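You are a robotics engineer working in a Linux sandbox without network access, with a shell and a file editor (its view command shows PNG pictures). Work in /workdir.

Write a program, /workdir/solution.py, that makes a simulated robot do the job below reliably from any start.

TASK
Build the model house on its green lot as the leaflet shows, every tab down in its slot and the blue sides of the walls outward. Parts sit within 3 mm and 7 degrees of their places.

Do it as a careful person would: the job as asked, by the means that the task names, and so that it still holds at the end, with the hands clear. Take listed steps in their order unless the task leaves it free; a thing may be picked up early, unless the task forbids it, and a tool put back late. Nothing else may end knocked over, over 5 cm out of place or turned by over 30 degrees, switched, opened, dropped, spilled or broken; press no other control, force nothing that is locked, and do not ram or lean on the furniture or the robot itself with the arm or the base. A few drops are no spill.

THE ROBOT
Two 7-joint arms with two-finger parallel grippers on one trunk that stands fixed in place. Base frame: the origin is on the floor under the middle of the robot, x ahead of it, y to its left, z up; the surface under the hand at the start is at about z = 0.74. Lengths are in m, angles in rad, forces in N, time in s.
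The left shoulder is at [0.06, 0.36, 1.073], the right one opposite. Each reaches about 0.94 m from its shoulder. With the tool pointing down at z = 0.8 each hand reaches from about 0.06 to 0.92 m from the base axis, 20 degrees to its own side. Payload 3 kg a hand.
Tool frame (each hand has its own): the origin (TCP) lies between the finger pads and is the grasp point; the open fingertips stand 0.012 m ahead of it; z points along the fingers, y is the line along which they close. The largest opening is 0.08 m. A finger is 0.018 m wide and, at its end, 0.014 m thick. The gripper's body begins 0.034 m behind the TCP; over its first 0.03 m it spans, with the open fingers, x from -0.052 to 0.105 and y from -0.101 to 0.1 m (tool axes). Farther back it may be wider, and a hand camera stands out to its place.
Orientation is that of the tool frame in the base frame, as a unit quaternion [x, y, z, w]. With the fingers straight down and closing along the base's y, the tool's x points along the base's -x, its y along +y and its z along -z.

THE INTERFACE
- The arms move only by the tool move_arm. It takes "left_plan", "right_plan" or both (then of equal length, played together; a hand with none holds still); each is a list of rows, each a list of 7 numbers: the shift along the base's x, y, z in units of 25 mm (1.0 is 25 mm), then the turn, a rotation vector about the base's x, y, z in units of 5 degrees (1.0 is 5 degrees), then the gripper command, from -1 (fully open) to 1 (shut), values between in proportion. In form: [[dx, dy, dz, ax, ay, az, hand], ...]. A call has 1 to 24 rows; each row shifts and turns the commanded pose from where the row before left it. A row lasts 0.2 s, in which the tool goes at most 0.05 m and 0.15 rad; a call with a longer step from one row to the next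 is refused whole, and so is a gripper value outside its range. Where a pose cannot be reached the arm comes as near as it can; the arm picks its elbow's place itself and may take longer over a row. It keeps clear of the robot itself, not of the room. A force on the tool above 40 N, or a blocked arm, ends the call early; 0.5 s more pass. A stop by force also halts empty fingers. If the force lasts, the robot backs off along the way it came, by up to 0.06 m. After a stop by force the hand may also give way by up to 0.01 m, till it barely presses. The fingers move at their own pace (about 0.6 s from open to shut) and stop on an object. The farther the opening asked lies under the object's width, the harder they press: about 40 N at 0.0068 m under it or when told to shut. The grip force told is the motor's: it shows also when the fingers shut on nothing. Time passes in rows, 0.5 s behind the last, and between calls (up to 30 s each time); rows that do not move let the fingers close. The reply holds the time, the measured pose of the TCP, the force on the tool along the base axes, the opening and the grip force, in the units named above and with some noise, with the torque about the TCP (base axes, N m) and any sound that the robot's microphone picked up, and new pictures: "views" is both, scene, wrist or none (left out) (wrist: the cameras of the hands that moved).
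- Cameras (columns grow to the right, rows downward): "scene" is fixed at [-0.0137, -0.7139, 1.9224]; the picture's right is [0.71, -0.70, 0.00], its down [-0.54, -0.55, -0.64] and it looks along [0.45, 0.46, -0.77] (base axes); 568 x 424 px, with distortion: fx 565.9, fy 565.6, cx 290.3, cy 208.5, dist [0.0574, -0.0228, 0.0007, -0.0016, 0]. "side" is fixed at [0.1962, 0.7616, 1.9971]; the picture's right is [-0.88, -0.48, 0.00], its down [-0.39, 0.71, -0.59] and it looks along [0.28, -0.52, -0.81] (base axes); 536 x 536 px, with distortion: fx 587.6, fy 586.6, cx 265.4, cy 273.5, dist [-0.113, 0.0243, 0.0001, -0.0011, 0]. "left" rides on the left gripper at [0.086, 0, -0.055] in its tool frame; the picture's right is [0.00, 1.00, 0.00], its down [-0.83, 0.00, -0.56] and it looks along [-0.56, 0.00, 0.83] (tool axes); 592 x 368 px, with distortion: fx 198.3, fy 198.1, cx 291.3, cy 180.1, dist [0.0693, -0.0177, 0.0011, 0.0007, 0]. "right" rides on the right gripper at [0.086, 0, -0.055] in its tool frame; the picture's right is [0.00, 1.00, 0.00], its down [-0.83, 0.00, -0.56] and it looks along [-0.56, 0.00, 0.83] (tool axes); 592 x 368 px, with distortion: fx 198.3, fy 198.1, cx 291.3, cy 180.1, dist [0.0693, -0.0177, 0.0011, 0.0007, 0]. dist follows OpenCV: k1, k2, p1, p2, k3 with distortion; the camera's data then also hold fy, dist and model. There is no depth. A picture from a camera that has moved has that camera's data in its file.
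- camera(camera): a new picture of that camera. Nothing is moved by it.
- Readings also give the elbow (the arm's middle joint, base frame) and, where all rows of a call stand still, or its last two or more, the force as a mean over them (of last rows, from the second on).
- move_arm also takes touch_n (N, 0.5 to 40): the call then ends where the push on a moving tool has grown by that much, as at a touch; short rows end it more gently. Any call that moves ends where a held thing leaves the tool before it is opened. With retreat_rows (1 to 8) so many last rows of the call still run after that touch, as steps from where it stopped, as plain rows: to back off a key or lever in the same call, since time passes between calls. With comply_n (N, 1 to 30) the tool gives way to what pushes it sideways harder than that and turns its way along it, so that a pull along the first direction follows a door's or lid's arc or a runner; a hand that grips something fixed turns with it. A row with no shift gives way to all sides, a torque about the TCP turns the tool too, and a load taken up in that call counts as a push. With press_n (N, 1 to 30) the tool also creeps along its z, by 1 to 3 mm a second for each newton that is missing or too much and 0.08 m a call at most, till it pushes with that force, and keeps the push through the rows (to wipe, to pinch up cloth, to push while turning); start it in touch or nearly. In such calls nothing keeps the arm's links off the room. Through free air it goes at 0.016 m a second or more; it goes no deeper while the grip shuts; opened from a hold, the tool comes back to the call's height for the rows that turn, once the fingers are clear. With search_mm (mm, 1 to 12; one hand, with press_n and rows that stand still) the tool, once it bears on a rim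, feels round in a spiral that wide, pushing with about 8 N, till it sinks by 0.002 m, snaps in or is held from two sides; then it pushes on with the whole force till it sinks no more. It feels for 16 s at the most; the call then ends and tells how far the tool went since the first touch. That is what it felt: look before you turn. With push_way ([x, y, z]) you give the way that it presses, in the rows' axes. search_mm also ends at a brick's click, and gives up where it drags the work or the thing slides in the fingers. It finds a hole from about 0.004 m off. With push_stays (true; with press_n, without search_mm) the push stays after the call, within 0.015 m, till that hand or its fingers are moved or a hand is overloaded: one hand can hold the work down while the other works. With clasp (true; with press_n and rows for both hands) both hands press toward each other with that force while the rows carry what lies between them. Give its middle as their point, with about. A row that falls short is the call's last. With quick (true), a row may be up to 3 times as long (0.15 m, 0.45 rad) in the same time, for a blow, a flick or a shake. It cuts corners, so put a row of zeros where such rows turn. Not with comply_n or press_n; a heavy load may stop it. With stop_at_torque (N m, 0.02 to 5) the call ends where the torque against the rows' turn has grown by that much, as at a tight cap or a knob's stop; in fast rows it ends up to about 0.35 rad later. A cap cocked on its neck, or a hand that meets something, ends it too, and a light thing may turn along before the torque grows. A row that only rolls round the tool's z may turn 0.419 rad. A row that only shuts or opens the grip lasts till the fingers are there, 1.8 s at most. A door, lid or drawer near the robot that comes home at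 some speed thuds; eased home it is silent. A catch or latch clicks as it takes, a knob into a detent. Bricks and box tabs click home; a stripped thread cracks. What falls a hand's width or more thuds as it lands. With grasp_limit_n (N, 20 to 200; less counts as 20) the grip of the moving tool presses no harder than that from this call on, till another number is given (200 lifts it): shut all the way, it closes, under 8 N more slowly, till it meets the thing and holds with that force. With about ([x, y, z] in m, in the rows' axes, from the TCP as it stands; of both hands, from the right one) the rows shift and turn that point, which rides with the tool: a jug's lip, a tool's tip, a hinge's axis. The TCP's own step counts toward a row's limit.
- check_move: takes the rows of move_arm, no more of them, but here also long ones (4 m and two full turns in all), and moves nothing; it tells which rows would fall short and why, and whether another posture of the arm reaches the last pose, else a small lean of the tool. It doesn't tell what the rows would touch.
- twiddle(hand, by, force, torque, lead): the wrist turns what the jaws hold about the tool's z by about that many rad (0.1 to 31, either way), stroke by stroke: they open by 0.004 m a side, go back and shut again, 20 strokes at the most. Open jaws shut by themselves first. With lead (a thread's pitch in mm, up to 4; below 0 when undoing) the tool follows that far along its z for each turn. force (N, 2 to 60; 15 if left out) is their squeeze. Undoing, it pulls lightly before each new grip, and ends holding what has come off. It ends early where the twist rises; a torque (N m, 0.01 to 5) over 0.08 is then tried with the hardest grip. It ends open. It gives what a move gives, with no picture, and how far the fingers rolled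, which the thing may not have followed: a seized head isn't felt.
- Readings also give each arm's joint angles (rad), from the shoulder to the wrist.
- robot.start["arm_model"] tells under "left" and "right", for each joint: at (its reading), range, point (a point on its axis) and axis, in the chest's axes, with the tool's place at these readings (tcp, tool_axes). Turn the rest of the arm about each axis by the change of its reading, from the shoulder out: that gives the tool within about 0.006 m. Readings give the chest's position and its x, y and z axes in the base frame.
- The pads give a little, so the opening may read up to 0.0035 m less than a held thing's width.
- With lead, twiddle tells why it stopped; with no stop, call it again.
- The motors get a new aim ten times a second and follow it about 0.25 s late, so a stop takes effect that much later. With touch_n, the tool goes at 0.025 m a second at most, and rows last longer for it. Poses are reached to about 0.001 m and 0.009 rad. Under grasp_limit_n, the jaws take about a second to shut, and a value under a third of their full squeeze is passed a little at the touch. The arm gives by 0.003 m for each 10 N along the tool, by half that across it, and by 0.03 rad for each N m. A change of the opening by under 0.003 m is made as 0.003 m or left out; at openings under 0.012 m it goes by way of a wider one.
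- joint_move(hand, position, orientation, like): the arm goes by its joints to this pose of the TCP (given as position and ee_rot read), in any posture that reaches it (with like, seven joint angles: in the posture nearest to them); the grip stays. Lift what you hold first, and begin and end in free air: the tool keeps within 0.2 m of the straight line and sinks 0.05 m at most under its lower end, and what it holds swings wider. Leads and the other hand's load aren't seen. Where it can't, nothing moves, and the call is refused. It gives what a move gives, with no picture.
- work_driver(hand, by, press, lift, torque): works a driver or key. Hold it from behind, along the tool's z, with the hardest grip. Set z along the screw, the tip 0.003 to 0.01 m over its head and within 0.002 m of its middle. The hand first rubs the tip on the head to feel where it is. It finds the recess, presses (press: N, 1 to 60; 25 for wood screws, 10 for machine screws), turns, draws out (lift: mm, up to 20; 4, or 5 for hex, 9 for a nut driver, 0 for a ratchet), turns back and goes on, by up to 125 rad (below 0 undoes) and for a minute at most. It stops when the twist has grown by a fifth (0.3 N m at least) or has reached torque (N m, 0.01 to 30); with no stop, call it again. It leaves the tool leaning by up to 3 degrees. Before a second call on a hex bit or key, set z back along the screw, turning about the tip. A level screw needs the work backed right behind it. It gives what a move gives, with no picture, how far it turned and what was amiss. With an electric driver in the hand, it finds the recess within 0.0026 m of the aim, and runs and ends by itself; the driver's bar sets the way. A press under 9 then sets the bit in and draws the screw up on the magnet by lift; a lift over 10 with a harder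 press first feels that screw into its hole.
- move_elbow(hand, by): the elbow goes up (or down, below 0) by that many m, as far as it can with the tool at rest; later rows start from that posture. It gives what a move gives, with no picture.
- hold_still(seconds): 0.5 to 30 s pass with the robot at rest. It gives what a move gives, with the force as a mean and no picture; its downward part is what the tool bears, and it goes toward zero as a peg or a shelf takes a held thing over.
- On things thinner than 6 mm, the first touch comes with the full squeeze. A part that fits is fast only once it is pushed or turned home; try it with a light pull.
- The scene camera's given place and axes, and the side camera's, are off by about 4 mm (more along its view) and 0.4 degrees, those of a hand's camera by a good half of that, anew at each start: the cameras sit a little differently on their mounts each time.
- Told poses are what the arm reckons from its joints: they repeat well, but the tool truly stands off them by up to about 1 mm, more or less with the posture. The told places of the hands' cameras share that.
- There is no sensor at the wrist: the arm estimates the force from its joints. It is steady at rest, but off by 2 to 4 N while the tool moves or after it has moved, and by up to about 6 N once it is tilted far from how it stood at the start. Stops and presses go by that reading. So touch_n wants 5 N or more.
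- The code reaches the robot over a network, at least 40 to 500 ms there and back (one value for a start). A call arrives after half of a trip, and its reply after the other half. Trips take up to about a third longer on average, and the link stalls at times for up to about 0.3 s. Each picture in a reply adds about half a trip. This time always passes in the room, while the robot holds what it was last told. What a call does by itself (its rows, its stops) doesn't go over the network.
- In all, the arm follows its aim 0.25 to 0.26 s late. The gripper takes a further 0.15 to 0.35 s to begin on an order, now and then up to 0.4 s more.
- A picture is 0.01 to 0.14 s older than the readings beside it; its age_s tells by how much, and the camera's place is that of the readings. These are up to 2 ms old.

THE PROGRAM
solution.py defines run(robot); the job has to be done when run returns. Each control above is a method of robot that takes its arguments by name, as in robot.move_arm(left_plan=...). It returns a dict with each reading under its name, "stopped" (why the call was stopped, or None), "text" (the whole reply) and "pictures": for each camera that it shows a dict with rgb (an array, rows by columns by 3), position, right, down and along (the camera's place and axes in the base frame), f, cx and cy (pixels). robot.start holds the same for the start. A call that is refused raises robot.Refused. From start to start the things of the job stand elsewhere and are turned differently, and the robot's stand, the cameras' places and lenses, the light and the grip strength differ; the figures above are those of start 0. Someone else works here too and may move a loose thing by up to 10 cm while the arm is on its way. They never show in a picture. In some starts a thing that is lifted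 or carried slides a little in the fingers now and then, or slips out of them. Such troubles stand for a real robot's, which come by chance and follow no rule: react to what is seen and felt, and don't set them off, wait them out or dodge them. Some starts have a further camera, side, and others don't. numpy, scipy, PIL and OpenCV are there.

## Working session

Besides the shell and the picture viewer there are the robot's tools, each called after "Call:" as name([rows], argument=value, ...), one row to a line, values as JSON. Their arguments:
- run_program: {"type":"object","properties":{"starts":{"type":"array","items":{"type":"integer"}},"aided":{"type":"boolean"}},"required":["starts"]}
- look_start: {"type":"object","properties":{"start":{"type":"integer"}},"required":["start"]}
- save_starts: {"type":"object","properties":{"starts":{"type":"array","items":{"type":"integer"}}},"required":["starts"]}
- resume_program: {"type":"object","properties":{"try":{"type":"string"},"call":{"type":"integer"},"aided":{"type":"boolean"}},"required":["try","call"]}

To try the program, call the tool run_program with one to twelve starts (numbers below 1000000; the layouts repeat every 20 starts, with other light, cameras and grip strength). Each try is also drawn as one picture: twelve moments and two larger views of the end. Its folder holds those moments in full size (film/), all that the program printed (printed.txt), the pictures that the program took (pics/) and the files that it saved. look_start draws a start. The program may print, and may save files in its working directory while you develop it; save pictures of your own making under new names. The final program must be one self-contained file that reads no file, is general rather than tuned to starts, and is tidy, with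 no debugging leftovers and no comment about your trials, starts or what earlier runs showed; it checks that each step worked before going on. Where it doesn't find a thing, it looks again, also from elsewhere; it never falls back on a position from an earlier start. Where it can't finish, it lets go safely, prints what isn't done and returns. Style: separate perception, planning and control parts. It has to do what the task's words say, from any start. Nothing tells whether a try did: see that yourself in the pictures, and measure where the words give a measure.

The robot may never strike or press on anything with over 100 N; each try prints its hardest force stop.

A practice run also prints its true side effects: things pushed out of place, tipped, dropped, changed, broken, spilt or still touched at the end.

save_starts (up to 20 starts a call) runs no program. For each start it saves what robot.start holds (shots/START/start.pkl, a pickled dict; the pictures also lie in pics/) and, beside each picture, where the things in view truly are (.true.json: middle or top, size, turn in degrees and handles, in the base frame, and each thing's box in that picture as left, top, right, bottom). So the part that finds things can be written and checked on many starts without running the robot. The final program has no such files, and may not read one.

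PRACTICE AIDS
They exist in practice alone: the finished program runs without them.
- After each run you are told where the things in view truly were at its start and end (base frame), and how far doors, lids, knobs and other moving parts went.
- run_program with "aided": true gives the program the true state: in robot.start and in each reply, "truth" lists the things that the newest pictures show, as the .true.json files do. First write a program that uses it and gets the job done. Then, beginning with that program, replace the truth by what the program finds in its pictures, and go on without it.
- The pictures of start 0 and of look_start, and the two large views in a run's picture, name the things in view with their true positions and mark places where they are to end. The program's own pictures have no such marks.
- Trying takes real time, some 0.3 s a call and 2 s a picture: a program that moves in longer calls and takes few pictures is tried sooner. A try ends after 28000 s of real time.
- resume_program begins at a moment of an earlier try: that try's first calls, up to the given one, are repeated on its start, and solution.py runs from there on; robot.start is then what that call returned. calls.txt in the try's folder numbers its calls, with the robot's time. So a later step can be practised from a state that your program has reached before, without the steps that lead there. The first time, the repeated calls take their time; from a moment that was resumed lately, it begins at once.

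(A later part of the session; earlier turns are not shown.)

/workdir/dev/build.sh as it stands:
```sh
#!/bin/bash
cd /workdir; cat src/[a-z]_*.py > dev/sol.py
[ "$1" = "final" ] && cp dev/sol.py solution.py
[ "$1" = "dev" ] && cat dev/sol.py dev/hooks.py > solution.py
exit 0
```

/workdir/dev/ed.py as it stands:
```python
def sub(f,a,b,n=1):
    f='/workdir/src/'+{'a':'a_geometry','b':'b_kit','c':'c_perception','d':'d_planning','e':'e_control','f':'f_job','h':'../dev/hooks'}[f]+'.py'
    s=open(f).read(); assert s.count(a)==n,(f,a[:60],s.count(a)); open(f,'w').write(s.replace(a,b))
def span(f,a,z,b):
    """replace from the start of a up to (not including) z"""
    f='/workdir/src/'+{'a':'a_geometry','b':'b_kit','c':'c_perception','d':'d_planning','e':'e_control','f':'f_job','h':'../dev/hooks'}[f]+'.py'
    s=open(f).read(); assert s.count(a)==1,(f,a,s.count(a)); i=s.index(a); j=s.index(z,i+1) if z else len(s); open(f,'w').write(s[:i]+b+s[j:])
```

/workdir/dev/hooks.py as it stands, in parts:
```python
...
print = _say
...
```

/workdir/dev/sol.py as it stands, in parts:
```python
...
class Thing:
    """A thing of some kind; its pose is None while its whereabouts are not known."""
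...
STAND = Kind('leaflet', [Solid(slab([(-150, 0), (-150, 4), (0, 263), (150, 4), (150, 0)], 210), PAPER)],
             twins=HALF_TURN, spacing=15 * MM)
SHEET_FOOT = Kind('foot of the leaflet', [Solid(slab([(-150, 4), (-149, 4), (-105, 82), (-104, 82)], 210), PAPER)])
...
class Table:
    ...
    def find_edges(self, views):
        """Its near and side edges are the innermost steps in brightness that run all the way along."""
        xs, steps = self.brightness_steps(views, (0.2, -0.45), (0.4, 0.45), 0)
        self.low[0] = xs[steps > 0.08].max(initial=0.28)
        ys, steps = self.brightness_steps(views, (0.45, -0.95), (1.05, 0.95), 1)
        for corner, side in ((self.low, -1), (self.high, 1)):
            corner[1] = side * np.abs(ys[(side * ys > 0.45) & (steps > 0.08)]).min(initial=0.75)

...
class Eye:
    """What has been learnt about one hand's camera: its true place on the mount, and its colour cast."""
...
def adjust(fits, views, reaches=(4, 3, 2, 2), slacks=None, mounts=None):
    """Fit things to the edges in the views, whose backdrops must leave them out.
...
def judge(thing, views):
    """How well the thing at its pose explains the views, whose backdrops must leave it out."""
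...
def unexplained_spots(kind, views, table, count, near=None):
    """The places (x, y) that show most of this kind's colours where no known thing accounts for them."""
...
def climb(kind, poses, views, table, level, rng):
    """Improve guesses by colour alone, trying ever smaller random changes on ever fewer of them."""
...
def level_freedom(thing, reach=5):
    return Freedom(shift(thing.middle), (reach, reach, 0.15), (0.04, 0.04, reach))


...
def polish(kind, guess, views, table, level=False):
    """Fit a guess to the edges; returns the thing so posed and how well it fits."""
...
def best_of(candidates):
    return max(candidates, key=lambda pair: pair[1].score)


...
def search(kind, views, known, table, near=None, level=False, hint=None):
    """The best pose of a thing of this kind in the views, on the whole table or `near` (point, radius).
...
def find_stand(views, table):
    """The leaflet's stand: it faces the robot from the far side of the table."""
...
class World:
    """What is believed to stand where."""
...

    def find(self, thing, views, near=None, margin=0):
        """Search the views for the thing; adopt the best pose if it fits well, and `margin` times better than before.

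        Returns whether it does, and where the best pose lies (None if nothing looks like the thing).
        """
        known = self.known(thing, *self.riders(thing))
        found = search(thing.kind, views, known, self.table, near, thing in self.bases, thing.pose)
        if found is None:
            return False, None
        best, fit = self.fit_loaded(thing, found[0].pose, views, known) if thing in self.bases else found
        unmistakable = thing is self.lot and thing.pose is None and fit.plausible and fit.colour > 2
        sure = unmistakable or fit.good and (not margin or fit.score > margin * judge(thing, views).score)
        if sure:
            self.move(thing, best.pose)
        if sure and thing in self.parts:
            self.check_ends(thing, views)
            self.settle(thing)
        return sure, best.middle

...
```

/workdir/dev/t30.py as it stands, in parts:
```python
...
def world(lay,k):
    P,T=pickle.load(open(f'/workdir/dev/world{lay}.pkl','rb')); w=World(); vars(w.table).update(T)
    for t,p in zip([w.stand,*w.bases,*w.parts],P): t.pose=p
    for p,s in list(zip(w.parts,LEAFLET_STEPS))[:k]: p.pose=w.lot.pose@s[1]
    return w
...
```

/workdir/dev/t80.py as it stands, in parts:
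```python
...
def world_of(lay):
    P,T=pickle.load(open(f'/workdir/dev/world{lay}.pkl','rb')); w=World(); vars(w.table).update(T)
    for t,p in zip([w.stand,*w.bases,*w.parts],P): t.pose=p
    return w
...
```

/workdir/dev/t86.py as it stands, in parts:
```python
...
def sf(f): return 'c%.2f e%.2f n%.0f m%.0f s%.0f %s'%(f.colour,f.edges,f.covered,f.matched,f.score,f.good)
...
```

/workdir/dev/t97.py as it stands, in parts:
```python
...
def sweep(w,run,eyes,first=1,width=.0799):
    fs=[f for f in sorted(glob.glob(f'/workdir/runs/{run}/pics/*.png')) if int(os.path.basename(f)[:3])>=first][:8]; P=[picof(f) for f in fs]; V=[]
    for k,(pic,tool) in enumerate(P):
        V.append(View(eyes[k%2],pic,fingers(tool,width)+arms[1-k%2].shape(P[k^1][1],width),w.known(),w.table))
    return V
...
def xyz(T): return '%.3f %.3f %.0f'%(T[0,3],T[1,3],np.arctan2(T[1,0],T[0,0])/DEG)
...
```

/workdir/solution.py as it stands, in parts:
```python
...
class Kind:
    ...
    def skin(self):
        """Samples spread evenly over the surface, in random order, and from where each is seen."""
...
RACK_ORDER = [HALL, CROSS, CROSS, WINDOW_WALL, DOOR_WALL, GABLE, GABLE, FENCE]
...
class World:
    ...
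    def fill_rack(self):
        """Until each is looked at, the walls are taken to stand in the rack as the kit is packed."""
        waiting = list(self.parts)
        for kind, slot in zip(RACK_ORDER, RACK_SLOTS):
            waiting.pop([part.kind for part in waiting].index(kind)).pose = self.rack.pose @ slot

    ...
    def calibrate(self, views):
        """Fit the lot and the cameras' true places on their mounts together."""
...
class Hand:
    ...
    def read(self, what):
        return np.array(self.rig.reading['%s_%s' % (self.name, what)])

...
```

```bash
cd /workdir; grep -n "def search" -A75 src/c_perception.py; grep -n "def hunt" -A50 src/f_job.py; grep -n "find_stand" src/*.py
```

```text
599:def search(kind, views, known, table, near=None, level=False, hint=None):
600-    """The best pose of a thing of this kind in the views, on the whole table or `near` (point, radius).
601-
602-    Returns the thing and its fit, or None. A `level` thing stands upright on the table; a `hint`
603-    is the pose in which it was last seen.
604-    """
605-    rng, found = np.random.default_rng(len(views)), []
606-    for view in views:
607-        view.expect(known)
608-    berths = np.array([host.pose @ at @ flip for host in known for name, at in host.kind.berths
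609-                       if name == kind.name for flip in HALF_TURN])
610-    if hint is not None:
611-        found.append(polish(kind, hint, views, table, level))
612-        kept = [at for at in berths if distance_between(at, hint) < 4 * MM
613-                and angle_between(nearest_twin(kind, at, hint), hint) < 8 * DEG]
614-        found.append(favoured(polish(kind, kept[0], views, table, True), 1.3) if kept
615-                     else turn_over(*found[0], views, table, level))
616-    if len(berths):
617-        found += [favoured(polish(kind, guess, views, table, True), 1.1)
618-                  for guess in distinct(kind, berths, colour_scores(kind, berths, views, None)[0], 2, 5 * MM)]
619-    radius, middle, relief = kind.body.radius, kind.body.middle, Relief([] if level else known, table)
620-    turns = np.array([spin @ rest for rest in kind.rests[:1 if level else None] for spin in ANY_TURN])
621-    for tried, spot in enumerate(unexplained_spots(kind, views, table, 4 if near else 9, near)):
622-        if found and is_convincing(*best_of(found), table, tried):
623-            break
624-        poses = np.repeat(turns, 900 // len(turns), 0)
625-        if not level:
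626-            poses = np.vstack([poses, scatter(poses[::2], middle, 0, 0.6, rng)])
627-        poses[:, :3, 3] = np.r_[spot, 0] - poses[:, :3, :3] @ middle
628-        poses = relief.rest(kind, scatter(poses, middle, 0.2 * radius * (1 - EZ), 0.1 * EZ, rng))
629-        best = best_of(polish(kind, guess, views, table, level)
630-                       for guess in climb(kind, poses, views, table, level, rng))
631-        best = turn_over(*best, views, table, level)
632-        found += [] if is_buried(best[0], known) else [best]
633-    return best_of(found) if found else None
634-
635-
636-def find_stand(views, table):
637-    """The leaflet's stand: it faces the robot from the far side of the table."""
638-    for view in views:
639-        view.expect([])
640-    poses = np.array([flat_pose(x, y, table.height, yaw * DEG) for x in np.arange(0.9, 1.25, 0.025)
641-                      for y in np.arange(-0.4, 0.41, 0.05) for yaw in range(-30, 31, 10)])
642-    guesses = climb(SHEET_FOOT, poses, views, table, True, np.random.default_rng(0))
643-    return best_of(polish(STAND, guess, views, table, True) for guess in guesses)[0].pose
644-
645-
646-class World:
647-    """What is believed to stand where."""
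648-
649-    def __init__(self):
650-        self.stand, self.lot, self.rack, self.strip = [Thing(kind) for kind in (STAND, LOT, RACK, STRIP)]
651-        self.bases = [self.lot, self.rack, self.strip]
652-        self.table = Table(self.bases)
653-        self.parts = [Thing(kind) for kind, _, _ in LEAFLET_STEPS]
654-
655-    def known(self, *left_out):
656-        return [thing for thing in [self.stand, *self.bases, *self.parts]
657-                if thing.pose is not None and thing not in left_out]
658-
659-    def riders(self, base, within=4 * MM):
660-        """The parts that stand in the slots of a base."""
661-        if base.pose is None:
662-            return []
663-        return [part for part in self.parts if part.pose is not None and any(
664-            name == part.kind.name and distance_between(base.pose @ at, part.pose) < within
665-            for name, at in base.kind.berths)]
666-
667-    def is_slotted(self, part):
668-        return any(part in self.riders(base, 10 * MM) and lowest(part.kind, part.pose) < base.pose[2, 3] - 2.5 * MM
669-                   for base in self.bases)
670-
671-    def move(self, thing, to):
672-        for rider in self.riders(thing):
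673-            rider.pose = to @ inverse(thing.pose) @ rider.pose
674-        thing.pose = to
150:    def hunt(self, thing, views=None):
151-        """Search the whole table for a thing, and look closer at the likeliest place."""
152-        for pitch, yaw in ((28, 0), (42, 35), (15, -35)):
153-            self.world.forget(thing)
154-            if not views:
155-                views = self.sweep_table(pitch, yaw)
156-                self.world.review(views)
157-            likeliest = self.world.find(thing, views)[1]
158-            if likeliest is not None and (views := self.examine(thing, likeliest, 0.24, 0.15)):
159-                return views
160-            views = None
161-        self.world.forget(thing)
162-        raise Impasse('the %s is not to be found' % thing.kind.name)
163-
164-    def locate(self, thing, distance=0.2, radius=0.15):
165-        """Make sure where a thing is. Returns the views that show it."""
166-        return thing.pose is not None and self.examine(thing, thing.middle, distance, radius) or self.hunt(thing)
167-
168-
169-class Builder:
170-    """Works through the leaflet, looking before each move and checking after it."""
171-
172-    def __init__(self, robot):
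173-        self.rig, self.world = Rig(robot), World()
174-        self.scout, self.arms = Scout(self.rig, self.world), [hand.arm for hand in self.rig.hands]
175-        self.steps = dict(zip(self.world.parts, LEAFLET_STEPS))
176-        self.failed_grasps = {part: [] for part in self.steps}
177-        self.failed_sights = {part: [] for part in self.steps}
178-        self.placed, self.flawed, self.remedies_used = [], set(), {}
179-
180-    def build(self):
181-        self.persist(self.scout.survey)
182-        for part in self.steps:
183-            if part.kind is ROOF:
184-                self.mend()
185-            self.persist(self.install, part)
186-            self.placed.append(part)
187-        self.mend()
188-
189-    def mend(self):
190-        """Look the house over, and see again to every part that does not sit right and can still be got at."""
191-        self.flawed.clear()
192-        for part in self.persist(self.inspect):
193-            if self.persist(lambda: self.check(part, self.scout.look_round(part, 0.2))):
194-                continue
195-            if any(burden in self.placed for burden in burdens(self.world, part)):
196-                self.flawed.add(part)
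197-            else:
198-                self.placed.remove(part)
199-                self.persist(self.install, part)
200-                self.placed.append(part)
src/c_perception.py:636:def find_stand(views, table):
src/f_job.py:118:        world.stand.pose = find_stand(views, world.table)
```

```bash
cd /workdir; sed -n 60,150p src/f_job.py; grep -n "^def polish" -A28 src/c_perception.py; grep -n "^def is_convincing" -A12 src/c_perception.py; grep -n "^def level_freedom" -A8 src/c_perception.py; grep -n "^def unexplained_spots" -A32 src/c_perception.py; grep -n "^def climb" -A28 src/c_perception.py; cat dev/t86.py | head -30; ls runs | tail -40
```

```text
        """Take a hand to a pose, with the other one out of the way if it can be."""
        parked = self.park(self.rig.other(hand))
        if not self.try_travel(hand, goal, opening, close=not parked):
            self.park(hand)
            self.park(self.rig.other(hand))
            self.travel(hand, goal, opening, close=True)

    def picture(self, hand):
        return self.rig.picture(hand, self.world)

    def look_at(self, points, distance, earlier, subject, hands=None):
        """A view of these points, from another side than the earlier views."""
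        world, plans = self.world, []
        avoid = [unit(points.mean(0) - view.camera[:3, 3]) for view in earlier]
        for hand in hands or [hand for hand in self.rig.hands if not hand.part]:
            other = self.rig.other(hand)
            scene = Obstacles(world.known(), world.table, other.shape if other.part else other.arm.parked)
            plans.append(plan_view(hand.arm, hand.tool, points, distance, scene, Obstacles(world.known(subject)), avoid,
                                   34 if subject.kind is CHERRY else 50))
        plan = cheapest(plans, 2)
        if not plan:
            raise Setback('no camera can get a view')
        hand = self.rig.hand_of(plan.arm)
        self.go_alone(hand, plan.tool, WIDEST)
        return self.picture(hand)

    def look_round(self, thing, distance, hands=None, count=3):
        """Views of a thing from different sides."""
        views = []
        for _ in range(count):
            views.append(self.look_at(landmarks(thing.kind, thing.pose), distance, views, thing, hands))
        self.world.review(views)
        return views

    def post_observer(self, worker, points, stops, avoid):
        """Bring the other hand to where it looks at these points across the worker's pads, clear of its next stops."""
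        world, hand = self.world, self.rig.other(worker)
        working = worker.shape + [piece for stop in stops for piece in worker.arm.shape(stop, worker.width + 0.01)]
        plan = plan_view(hand.arm, hand.tool, points, 0.24, Obstacles(world.known(), world.table, working),
                         Obstacles(world.known(worker.part) + worker.shape), avoid, 30, 0.014, worker.tool[:3, 1])
        return [hand] if plan and self.try_travel(hand, plan.tool, WIDEST) else []

    def sweep_table(self, pitch, yaw):
        views = []
        for hand in self.rig.hands:
            if hand.part or hand.tool[2, 3] < self.world.table.height + 0.24 and not self.park(hand):
                raise Setback('the %s hand is not free to search' % hand.name)
            hand.set_opening(WIDEST)
        for x, y in SURVEY_SPOTS:
            self.rig.move_both([camera_tool((x, y * hand.arm.side, 1.1), yaw * hand.arm.side * DEG, pitch * DEG)
                                for hand in self.rig.hands])
            views += [self.picture(hand) for hand in self.rig.hands]
        return views

    def survey(self):
        """Find everything, and calibrate both cameras on the lot."""
        world, views = self.world, self.sweep_table(28, 0)
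        world.table.find_edges(views)
        world.stand.pose = find_stand(views, world.table)
        self.find_all([world.lot], views)
        world.calibrate(views)
        self.find_all([world.rack, world.strip], views)
        world.fill_rack()
        self.find_all(sorted((part for part in world.parts if part.kind not in RACK_ORDER),
                             key=lambda part: -part.kind.skin.area), views)
        world.calibrate(views + [view for hand in self.rig.hands for view in self.look_round(world.lot, 0.22, [hand])])

    def find_all(self, things, views):
        spots = [self.world.find(thing, views)[1] for thing in things]
        for thing, spot in zip(things, spots):
            if thing.pose is None and not (spot is not None and self.examine(thing, spot, 0.24, 0.15)):
                self.hunt(thing, views)

    def examine(self, thing, spot, distance, radius):
        """Look at a spot from several sides till the thing is found there. Returns the views, or None."""
        views = []
        for count in (2, 3, 5):
            points = spot + 0.03 * sphere_points(20) if thing.pose is None else landmarks(thing.kind, thing.pose)
            while len(views) < count:
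                views.append(self.look_at(points, distance, views, thing))
            self.world.review(views, thing)
            sure, likeliest = self.world.find(thing, views, (spot, radius))
            if sure and (np.linalg.norm(likeliest - spot) < 0.04 and distance < 0.25 or count > 2):
                return views
            if likeliest is not None and (sure or count > 2):
                spot, distance = likeliest, 0.2
                if not sure:
                    self.world.forget(thing)
        return None

    def hunt(self, thing, views=None):
553:def polish(kind, guess, views, table, level=False):
554-    """Fit a guess to the edges; returns the thing so posed and how well it fits."""
555-    thing = Thing(kind, guess)
556-    adjust({thing: level_freedom(thing) if level else loose_freedom(thing)}, views)
557-    fit = judge(thing, views)
558-    rested = Thing(kind, rested_pose(thing, table))
559-    if (not level and angle_between(rested.pose, thing.pose) < 14 * DEG
560-            and abs(rested.middle - thing.middle)[2] < 6 * MM):
561-        adjust({rested: level_freedom(rested)}, views, (3, 2, 2))
562-        rested_fit = judge(rested, views)
563-        rested_fit.score += 0.08 * abs(rested_fit.score)
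564-        if rested_fit.score > fit.score:
565-            return rested, rested_fit
566-    return thing, fit
567-
568-
569-def best_of(candidates):
570-    return max(candidates, key=lambda pair: pair[1].score)
571-
572-
573-def favoured(candidate, factor):
574-    candidate[1].score *= factor
575-    return candidate
576-
577-
578-def turn_over(thing, fit, views, table, level=False):
579-    """Of a fitted thing and the same turned end for end, the one that fits best."""
580-    kind, is_lopsided = thing.kind, len(thing.kind.twins) == 1
581-    flips = [kind.half_turn(EZ)] if is_lopsided else []
587:def is_convincing(thing, fit, table, rivalled):
588-    """Whether a fit needs no further search: it is clear, and has beaten a rival or rests as things do."""
589-    return (fit.good and fit.edges > 0.65
590-            and (rivalled or angle_between(rested_pose(thing, table), thing.pose) < 2 * DEG))
591-
592-
593-def is_buried(thing, known):
594-    """Whether much of a thing would lie inside other things."""
595-    points = apply(thing.pose, thing.kind.skin.point[:200].astype(float))
596-    return any((other.kind.body.distance(apply(inverse(other.pose), points)) < -2 * MM).mean() > 0.4 for other in known)
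597-
598-
599-def search(kind, views, known, table, near=None, level=False, hint=None):
517:def level_freedom(thing, reach=5):
518-    return Freedom(shift(thing.middle), (reach, reach, 0.15), (0.04, 0.04, reach))
519-
520-
521-def loose_freedom(thing):
522-    return Freedom(shift(thing.middle), 4, 8)
523-
524-
525-def held_freedom(kind, tool):
433:def unexplained_spots(kind, views, table, count, near=None):
434-    """The places (x, y) that show most of this kind's colours where no known thing accounts for them."""
435-    cell = 6 * MM
436-    low, high = table.low, table.high
437-    if near is not None:
438-        low, high = np.maximum(low, near[0][:2] - near[1]), np.minimum(high, near[0][:2] + near[1])
439-    if (high - low < 2 * cell).any():
440-        return []
441-    grid = table.grid(low, high, cell)
442-    paints = np.flatnonzero(np.bincount(kind.skin.paint) > 0.15 * len(kind.skin.paint))
443-    strength = np.zeros(grid.shape[:2], np.float32)
444-    for height in (6, 20, 35, 55, 75, 100):
445-        total, seen = 0, 1
446-        for view in views:
447-            local = apply(inverse(view.camera).astype(np.float32), grid + np.float32(height * MM) * EZ)
448-            gains, in_sight = zip(*[view.evidence(local, paint) for paint in paints])
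449-            total, seen = total + np.max(gains, 0), seen + in_sight[0]
450-        strength = np.maximum(strength, total / seen - 0.5)
451-    strength = cv2.GaussianBlur(strength.astype(np.float32), (0, 0), 0.35 * kind.body.radius / cell)
452-    spots = []
453-    while len(spots) < count and strength.max() > 0.02:
454-        spots.append(grid[np.unravel_index(strength.argmax(), strength.shape)][:2].astype(float))
455-        strength[np.linalg.norm(grid[..., :2] - spots[-1], axis=2) < 0.9 * kind.body.radius] = 0
456-    return spots
457-
458-
459-def scatter(poses, middle, shifts, turns, rng):
460-    """The poses with random shifts and random turns about the given middle, of these spreads."""
461-    turned = poses.copy()
462-    turned[:, :3, :3] = Rotation.from_rotvec(rng.normal(size=(len(poses), 3)) * turns).as_matrix() @ poses[:, :3, :3]
463-    turned[:, :3, 3] += (poses[:, :3, :3] - turned[:, :3, :3]) @ middle + rng.normal(size=(len(poses), 3)) * shifts
464-    return turned
465-
482:def climb(kind, poses, views, table, level, rng):
483-    """Improve guesses by colour alone, trying ever smaller random changes on ever fewer of them."""
484-    radius, middle = kind.body.radius, kind.body.middle
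485-    poses = distinct(kind, poses, colour_scores(kind, poses, views, 100)[0], 24, 0.5 * radius)
486-    for size, count, samples in ((0.2, 24, 100), (0.15, 16, 150), (0.1, 12, 200), (0.08, 8, 300), (0.05, 6, 400),
487-                                 (0.035, 5, 500), (0.025, 4, 600), (0.015, 4, 800)):
488-        poses, brood = poses[:count], 600 // count // (1 + samples // 400)
489-        tilting = (np.arange(brood * len(poses)) % 2)[:, None] * (not level)
490-        spread = np.where(np.arange(brood * len(poses)) % brood, size, 0)[:, None] * np.where(EZ, tilting, 1)
491-        turns = 1.3 * spread[:, :1] * np.where(EZ, 1, tilting)
492-        tries = scatter(np.repeat(poses, brood, 0), middle, spread * radius, turns, rng)
493-        if not level:
494-            tries[:, 2, 3] += np.maximum(0, np.minimum(table.height, np.repeat(lowest(kind, poses), brood))
495-                                         - lowest(kind, tries))
496-        scores = colour_scores(kind, tries, views, samples)[0].reshape(len(poses), brood)
497-        best = scores.argmax(1) + brood * np.arange(len(poses))
498-        poses = distinct(kind, tries[best], scores.max(1), count, 0.15 * radius)
499-    return poses
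500-
501-
502-def slid_poses(part, tool, views, *rounds):
503-    """The likeliest poses, by colour alone, of a part that has slid and swung between the pads.
504-
505-    Each round of random tries has its choice of spreads: two shifts (mm) and a swing (degrees).
506-    """
507-    rng, poses = np.random.default_rng(0), part.pose[None]
508-    for rounds_left, spreads in zip(range(len(rounds))[::-1], rounds):
509-        count = 900 // len(poses)
510-        moves = np.array([tool @ shift(x * MM, 0, z * MM) @ turn(EY, angle * DEG) @ inverse(tool)
from t80 import *
import json,glob
from PIL import Image
def view(w,run,n,eyes):
    fn=glob.glob(f'/workdir/runs/{run}/pics/{n:03d}_*.png')[0]; pic=json.load(open(fn[:-3]+'json')); pic['rgb']=np.array(Image.open(fn).convert('RGB'))
    cam=pose(np.array([pic['right'],pic['down'],pic['along']]).T,pic['position'])
    return View(eyes['left' in fn],pic,fingers(cam@inverse(CAMERA_ON_TOOL),.079),w.known(),w.table)
def built(lay,run,cal):
    w=world_of(lay); eyes=[Eye(),Eye()]
    for p,s in zip(w.parts,LEAFLET_STEPS): p.pose=w.lot.pose@s[1]
    V=[view(w,run,n,eyes) for n in cal]; w.calibrate(V); w.calibrate(V)
    for p,s in zip(w.parts,LEAFLET_STEPS): p.pose=w.lot.pose@s[1]
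    return w,eyes
def six(T,S): d=difference(inverse(S)@T,np.eye(4)); return np.r_[d[:3]*1e3,d[3:]/DEG].round(1)
def sf(f): return 'c%.2f e%.2f n%.0f m%.0f s%.0f %s'%(f.colour,f.edges,f.covered,f.matched,f.score,f.good)
if __name__=='__main__':
    run='038_start244'; w,eyes=built(4,run,(548,550,555,557,560,568,570,572,574,577)); f=w.parts[-1]; seat=f.pose
    for ns in ((548,550),(555,557,560),(568,570),(572,574,577),(555,560,568,548)):
        V=[view(w,run,n,eyes) for n in ns]; print(ns)
        for v in V: v.expect(w.known(f))
        for rise,rock,x in ((0,0,0),(3,0,0),(6,0,0),(3,3,0),(3,-3,0),(5,4,-2),(5,-4,2)):
            at,fit=w.best_fit(FENCE,[seat@shift(x*MM,0,rise*MM)@turn(EY,rock*DEG)],slot_freedom,V,.15); print('  ',rise,rock,six(at,seat),sf(fit))
        fit=w.fit_in_slot(f,seat,V); print('  ->',six(f.pose,w.lot.pose@LEAFLET_STEPS[-1][1]),sf(fit)); f.pose=seat
034_start235
034_start236
034_start237
034_start238
034_start239
035_start232
036_start232
037_start235
038_start240
038_start241
038_start242
038_start243
038_start244
038_start245
038_start246
038_start247
038_start248
038_start249
039_start250
039_start251
040_start252
040_start253
040_start254
040_start255
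040_start256
040_start257
040_start258
040_start259
040_start260
040_start261
041_start262
041_start263
041_start264
041_start265
041_start266
041_start267
041_start268
041_start269
041_start270
041_start271
```

```bash
cd /workdir/dev; cat > /tmp/p.py <<'E'
from ed import *
sub('c','''    guesses = climb(SHEET_FOOT, poses, views, table, True, np.random.default_rng(0))
    return best_of(polish(STAND, guess, views, table, True) for guess in guesses)[0].pose
''','''    guesses = list(climb(SHEET_FOOT, poses, views, table, True, np.random.default_rng(0)))
    for stand in [Thing(STAND, guess) for guess in guesses]:
        adjust({stand: level_freedom(stand, 20)}, views, (16, 12, 8, 6, 4, 3))
        guesses.append(stand.pose)
    return best_of(polish(STAND, guess, views, table, True) for guess in guesses)[0].pose
''')
sub('c','def search(kind, views, known, table, near=None, level=False, hint=None):','def search(kind, views, known, table, near=None, level=False, hint=None, thorough=False):')
sub('c','''    is the pose in which it was last seen.
''','''    is the pose in which it was last seen; a `thorough` search also tries the less likely places.
''')
sub('c','unexplained_spots(kind, views, table, 4 if near else 9, near)','unexplained_spots(kind, views, table, 24 if thorough else 4 if near else 9, near)')
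sub('c','def find(self, thing, views, near=None, margin=0):','def find(self, thing, views, near=None, margin=0, thorough=False):')
sub('c','near, thing in self.bases, thing.pose)','near, thing in self.bases, thing.pose, thorough)')
sub('f','likeliest = self.world.find(thing, views)[1]','likeliest = self.world.find(thing, views, thorough=True)[1]')
E
PYTHONPATH=. python /tmp/p.py && ./build.sh none; diff -r ../src /tmp/src_040; cat t80.py | head -30
cat > t99.py <<'E'
from t97 import *
import time,pickle
runs=sorted(os.path.basename(d) for d in glob.glob('/workdir/runs/04[01]_start*'))
for run in runs[int(sys.argv[1])::2]:
    w=World(); eyes=[Eye(),Eye()]; V=sweep(w,run,eyes); w.table.find_edges(V); t0=time.time()
    P=find_stand(V,w.table); t1=time.time()
    old=best_of(stand(V,w.table,0))
    T=world_of(int(run[-3:])%20).stand.pose
    print(run,'true',xyz(T),'| new',xyz(P),sf(judge(Thing(STAND,P),V)),'%.0fs'%(t1-t0),'| old',xyz(old[0].pose),'e%.2f'%old[1].edges,flush=True)
E
(OMP_NUM_THREADS=1 timeout 280 python t99.py 0 > /tmp/a0 2>&1 &  OMP_NUM_THREADS=1 timeout 280 python t99.py 1 > /tmp/a1 2>&1; wait); cat /tmp/a0 /tmp/a1
```

```text
diff -r ../src/c_perception.py /tmp/src_040/c_perception.py
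599c599
< def search(kind, views, known, table, near=None, level=False, hint=None, thorough=False):
---
> def search(kind, views, known, table, near=None, level=False, hint=None):
603c603
<     is the pose in which it was last seen; a `thorough` search also tries the less likely places.
---
>     is the pose in which it was last seen.
621c621
<     for tried, spot in enumerate(unexplained_spots(kind, views, table, 24 if thorough else 4 if near else 9, near)):
---
>     for tried, spot in enumerate(unexplained_spots(kind, views, table, 4 if near else 9, near)):
642,645c642
<     guesses = list(climb(SHEET_FOOT, poses, views, table, True, np.random.default_rng(0)))
<     for stand in [Thing(STAND, guess) for guess in guesses]:
<         adjust({stand: level_freedom(stand, 20)}, views, (16, 12, 8, 6, 4, 3))
<         guesses.append(stand.pose)
---
>     guesses = climb(SHEET_FOOT, poses, views, table, True, np.random.default_rng(0))
684c681
<     def find(self, thing, views, near=None, margin=0, thorough=False):
---
>     def find(self, thing, views, near=None, margin=0):
690c687
<         found = search(thing.kind, views, known, self.table, near, thing in self.bases, thing.pose, thorough)
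---
>         found = search(thing.kind, views, known, self.table, near, thing in self.bases, thing.pose)
diff -r ../src/f_job.py /tmp/src_040/f_job.py
157c157
<             likeliest = self.world.find(thing, views, thorough=True)[1]
---
>             likeliest = self.world.find(thing, views)[1]
"""rebuild the end of 235 and ask the planner"""
import os,sys,pickle,types,time
os.environ['OMP_NUM_THREADS']=os.environ['OPENBLAS_NUM_THREADS']='1'
exec(open('/workdir/dev/sol.py').read())
np.set_printoptions(precision=3,suppress=True,linewidth=200)
def world_of(lay):
    P,T=pickle.load(open(f'/workdir/dev/world{lay}.pkl','rb')); w=World(); vars(w.table).update(T)
    for t,p in zip([w.stand,*w.bases,*w.parts],P): t.pose=p
    return w
st=pickle.load(open('/workdir/shots/0/start.pkl','rb')); arms=[Arm(h,st) for h in ('left','right')]
if __name__=='__main__':
    w=world_of(15); print(w.lot.middle,w.rack.middle)
    for p,s in zip(w.parts,LEAFLET_STEPS): p.pose=w.lot.pose@s[1]
    f=w.parts[-1]; print([r[:3,:3] for r in FENCE.rests])
    for r in FENCE.rests:
        T=turn(EZ,-9*DEG)@r
        if abs(T[2,1])>.9 and abs(T[1,0])<.3 and T[1,2]<0: break
    else: print('none')
    T[:3,3]+=(0.626,0.103,0.742)-apply(T,FENCE.body.middle); f.pose=Relief(w.known(f),w.table).rest(FENCE,T[None])[0]; print(f.pose)
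    pickle.dump(f.pose,open('/tmp/fence235.pkl','wb'))
    dest=seat_on_lot(w,f,LEAFLET_STEPS[-1])
    for sq in (0,LEEWAY,2*LEEWAY):
        t=Transfer(w,arms,f,dest,[],sq); t0=time.time(); print(sq,np.isfinite(t.picking_costs(f.pose)).sum(1),t.ease(f.pose),t.pick(),time.time()-t0)
    t=Transfer(w,arms,f,None,[])
    for g in (.2,-np.inf):
        t0=time.time(); p=t.shove(g); print(g,p and (p.stroke,p.tool),time.time()-t0)
040_start252 true 1.047 0.134 2 | new 1.042 0.145 2 c1.09 e0.56 n79455 m1702 s39492 False 2s | old 1.042 0.145 2 e0.55
040_start254 true 1.107 0.123 -7 | new 1.105 0.124 -7 c0.79 e0.58 n54760 m1500 s24053 True 1s | old 1.105 0.124 -7 e0.58
040_start256 true 1.074 0.000 -8 | new 1.074 -0.008 -9 c0.87 e0.59 n61414 m1679 s29336 True 2s | old 1.076 0.003 -9 e0.57
040_start258 true 1.065 0.023 0 | new 1.061 0.022 1 c0.99 e0.53 n66078 m1678 s27612 False 1s | old 1.061 0.022 1 e0.53
040_start260 true 1.018 0.027 2 | new 1.018 0.023 1 c1.14 e0.62 n84791 m2162 s53288 True 1s | old 1.020 0.027 2 e0.55
041_start262 true 1.050 0.134 -5 | new 1.053 0.141 -5 c0.99 e0.59 n73299 m1783 s38644 True 2s | old 1.053 0.139 -4 e0.57
041_start264 true 1.008 0.095 12 | new 1.006 0.096 12 c1.11 e0.71 n93823 m2467 s75469 True 1s | old 1.027 0.087 6 e0.37
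041_start266 true 1.089 -0.166 -8 | new 1.086 -0.169 -8 c0.80 e0.58 n60458 m1515 s26818 True 1s | old 1.086 -0.169 -8 e0.58
041_start268 true 1.132 -0.134 0 | new 1.132 -0.139 -1 c0.68 e0.61 n47808 m1472 s20866 True 1s | old 1.132 -0.139 -1 e0.61
041_start270 true 1.005 0.136 11 | new 1.004 0.133 11 c1.05 e0.52 n94681 m1782 s39734 False 1s | old 1.005 0.145 12 e0.44
040_start253 true 1.031 -0.033 -1 | new 1.026 -0.036 -3 c1.12 e0.64 n81458 m2134 s53663 True 1s | old 1.026 -0.036 -3 e0.64
040_start255 true 1.020 -0.059 -10 | new 1.005 -0.071 -16 c1.15 e0.59 n91634 m2046 s53182 True 2s | old 1.009 -0.069 -15 e0.46
040_start257 true 1.113 0.079 0 | new 1.119 0.080 -0 c0.72 e0.63 n49762 m1558 s24103 True 2s | old 1.119 0.080 0 e0.63
040_start259 true 1.114 -0.069 -14 | new 1.112 -0.062 -13 c0.65 e0.62 n50593 m1513 s22359 True 2s | old 1.112 -0.062 -13 e0.61
040_start261 true 1.055 -0.025 1 | new 1.053 -0.026 1 c1.09 e0.65 n68958 m2099 s46925 True 1s | old 1.053 -0.026 1 e0.64
041_start263 true 1.048 0.077 -2 | new 1.047 0.076 -2 c1.00 e0.53 n73757 m1683 s31223 False 1s | old 1.047 0.076 -3 e0.52
041_start265 true 1.128 0.113 -8 | new 1.128 0.109 -9 c0.60 e0.45 n48808 m1135 s10923 False 2s | old 1.129 0.108 -9 e0.43
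041_start267 true 1.037 0.220 -10 | new 1.025 0.212 -13 c1.04 e0.59 n83378 m1908 s45456 True 1s | old 1.035 0.216 -10 e0.42
041_start269 true 1.098 0.013 -0 | new 1.100 0.012 -1 c0.74 e0.56 n53350 m1469 s20723 False 1s | old 1.102 0.013 -1 e0.55
041_start271 true 1.054 0.108 0 | new 1.055 0.109 1 c1.04 e0.60 n72647 m1867 s39877 True 1s | old 1.055 0.109 1 e0.59
```

```bash
cd /workdir/dev; cat > t100.py <<'E'
from t97 import *
import time
run='041_start264'; w=World(); eyes=[Eye(),Eye()]; V=sweep(w,run,eyes); w.table.find_edges(V)
w.stand.pose=best_of(stand(V,w.table,0))[0].pose if sys.argv[1]=='0' else find_stand(V,w.table); print(xyz(w.stand.pose))
def f(t,**k):
    t0=time.time(); r=w.find(t,V,**k); print(t.kind.name,r,t.pose is not None and sf(judge(t,V)),'%.0fs'%(time.time()-t0),flush=True)
f(w.lot); w.calibrate(V); f(w.rack); f(w.strip); w.fill_rack()
L=sorted((p for p in w.parts if p.kind not in RACK_ORDER),key=lambda p:-p.kind.skin.area)
for p in L: f(p)
L[-1].pose=None; f(L[-1],thorough=True)
E
(timeout 200 python t100.py 0 > /tmp/a0 2>&1 &  timeout 200 python t100.py 1 > /tmp/a1 2>&1; wait); cat /tmp/a0 /tmp/a1; ./build.sh final; cd ..; awk 'length>120' solution.py | head; python -m pyflakes solution.py 2>&1 | head; md5sum solution.py; diff solution.py /tmp/solution_040.py | wc -l
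```

```text
1.027 0.087 6
lot (np.True_, array([0.621, 0.037, 0.749])) c2.57 e0.78 n112866 m9452 s208579 True 2s
rack (True, array([0.53 , 0.386, 0.747])) c2.06 e0.77 n27704 m1480 s42156 True 7s
strip (True, array([ 0.575, -0.269,  0.747])) c2.60 e0.88 n35838 m3566 s86496 True 1s
roof (True, array([ 0.776, -0.299,  0.763])) c2.50 e0.72 n25413 m2208 s39553 True 2s
chimney (True, array([ 0.574, -0.145,  0.803])) c1.80 e0.86 n6533 m925 s11181 True 1s
porch (True, array([ 0.756, -0.113,  0.765])) c1.79 e0.66 n3314 m816 s3316 True 8s
cherry tree (True, array([ 0.396, -0.486,  0.773])) c2.68 e0.78 n1794 m146 s3483 True 3s
cypress (True, array([ 0.617, -0.507,  0.75 ])) c2.37 e0.67 n2700 m386 s3425 True 3s
cypress (True, array([ 0.479, -0.253,  0.751])) c2.44 e0.87 n1924 m316 s4303 True 2s
sign (np.False_, array([0.835, 0.222, 0.758])) False 10s
sign (True, array([ 0.402, -0.372,  0.765])) c1.60 e0.72 n884 m300 s952 True 12s
1.006 0.096 12
lot (np.True_, array([0.621, 0.037, 0.749])) c2.57 e0.78 n112866 m9452 s208579 True 2s
rack (True, array([0.53 , 0.386, 0.747])) c2.06 e0.77 n27704 m1480 s42156 True 7s
strip (True, array([ 0.575, -0.269,  0.747])) c2.60 e0.88 n35838 m3566 s86496 True 1s
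roof (True, array([ 0.776, -0.299,  0.763])) c2.50 e0.72 n25413 m2208 s39553 True 3s
chimney (True, array([ 0.574, -0.145,  0.803])) c1.80 e0.86 n6533 m925 s11181 True 1s
porch (True, array([ 0.756, -0.113,  0.765])) c1.79 e0.66 n3313 m815 s3308 True 3s
cherry tree (True, array([ 0.396, -0.486,  0.773])) c2.68 e0.78 n1794 m146 s3483 True 3s
cypress (True, array([ 0.617, -0.507,  0.75 ])) c2.37 e0.67 n2700 m386 s3425 True 4s
cypress (True, array([ 0.479, -0.253,  0.751])) c2.44 e0.87 n1924 m316 s4303 True 3s
sign (True, array([ 0.402, -0.371,  0.765])) c1.60 e0.72 n884 m302 s957 True 2s
sign (True, array([ 0.402, -0.371,  0.765])) c1.60 e0.72 n884 m302 s957 True 2s
python3.13: No module named pyflakes
819442300413c110c454dec4afd3aa42  solution.py
31
```

```bash
cd /workdir; cp solution.py /tmp/solution_042.py; cp -r src /tmp/src_042; python -c "import ast;ast.parse(open('solution.py').read())"
```

```text
(no output)
```

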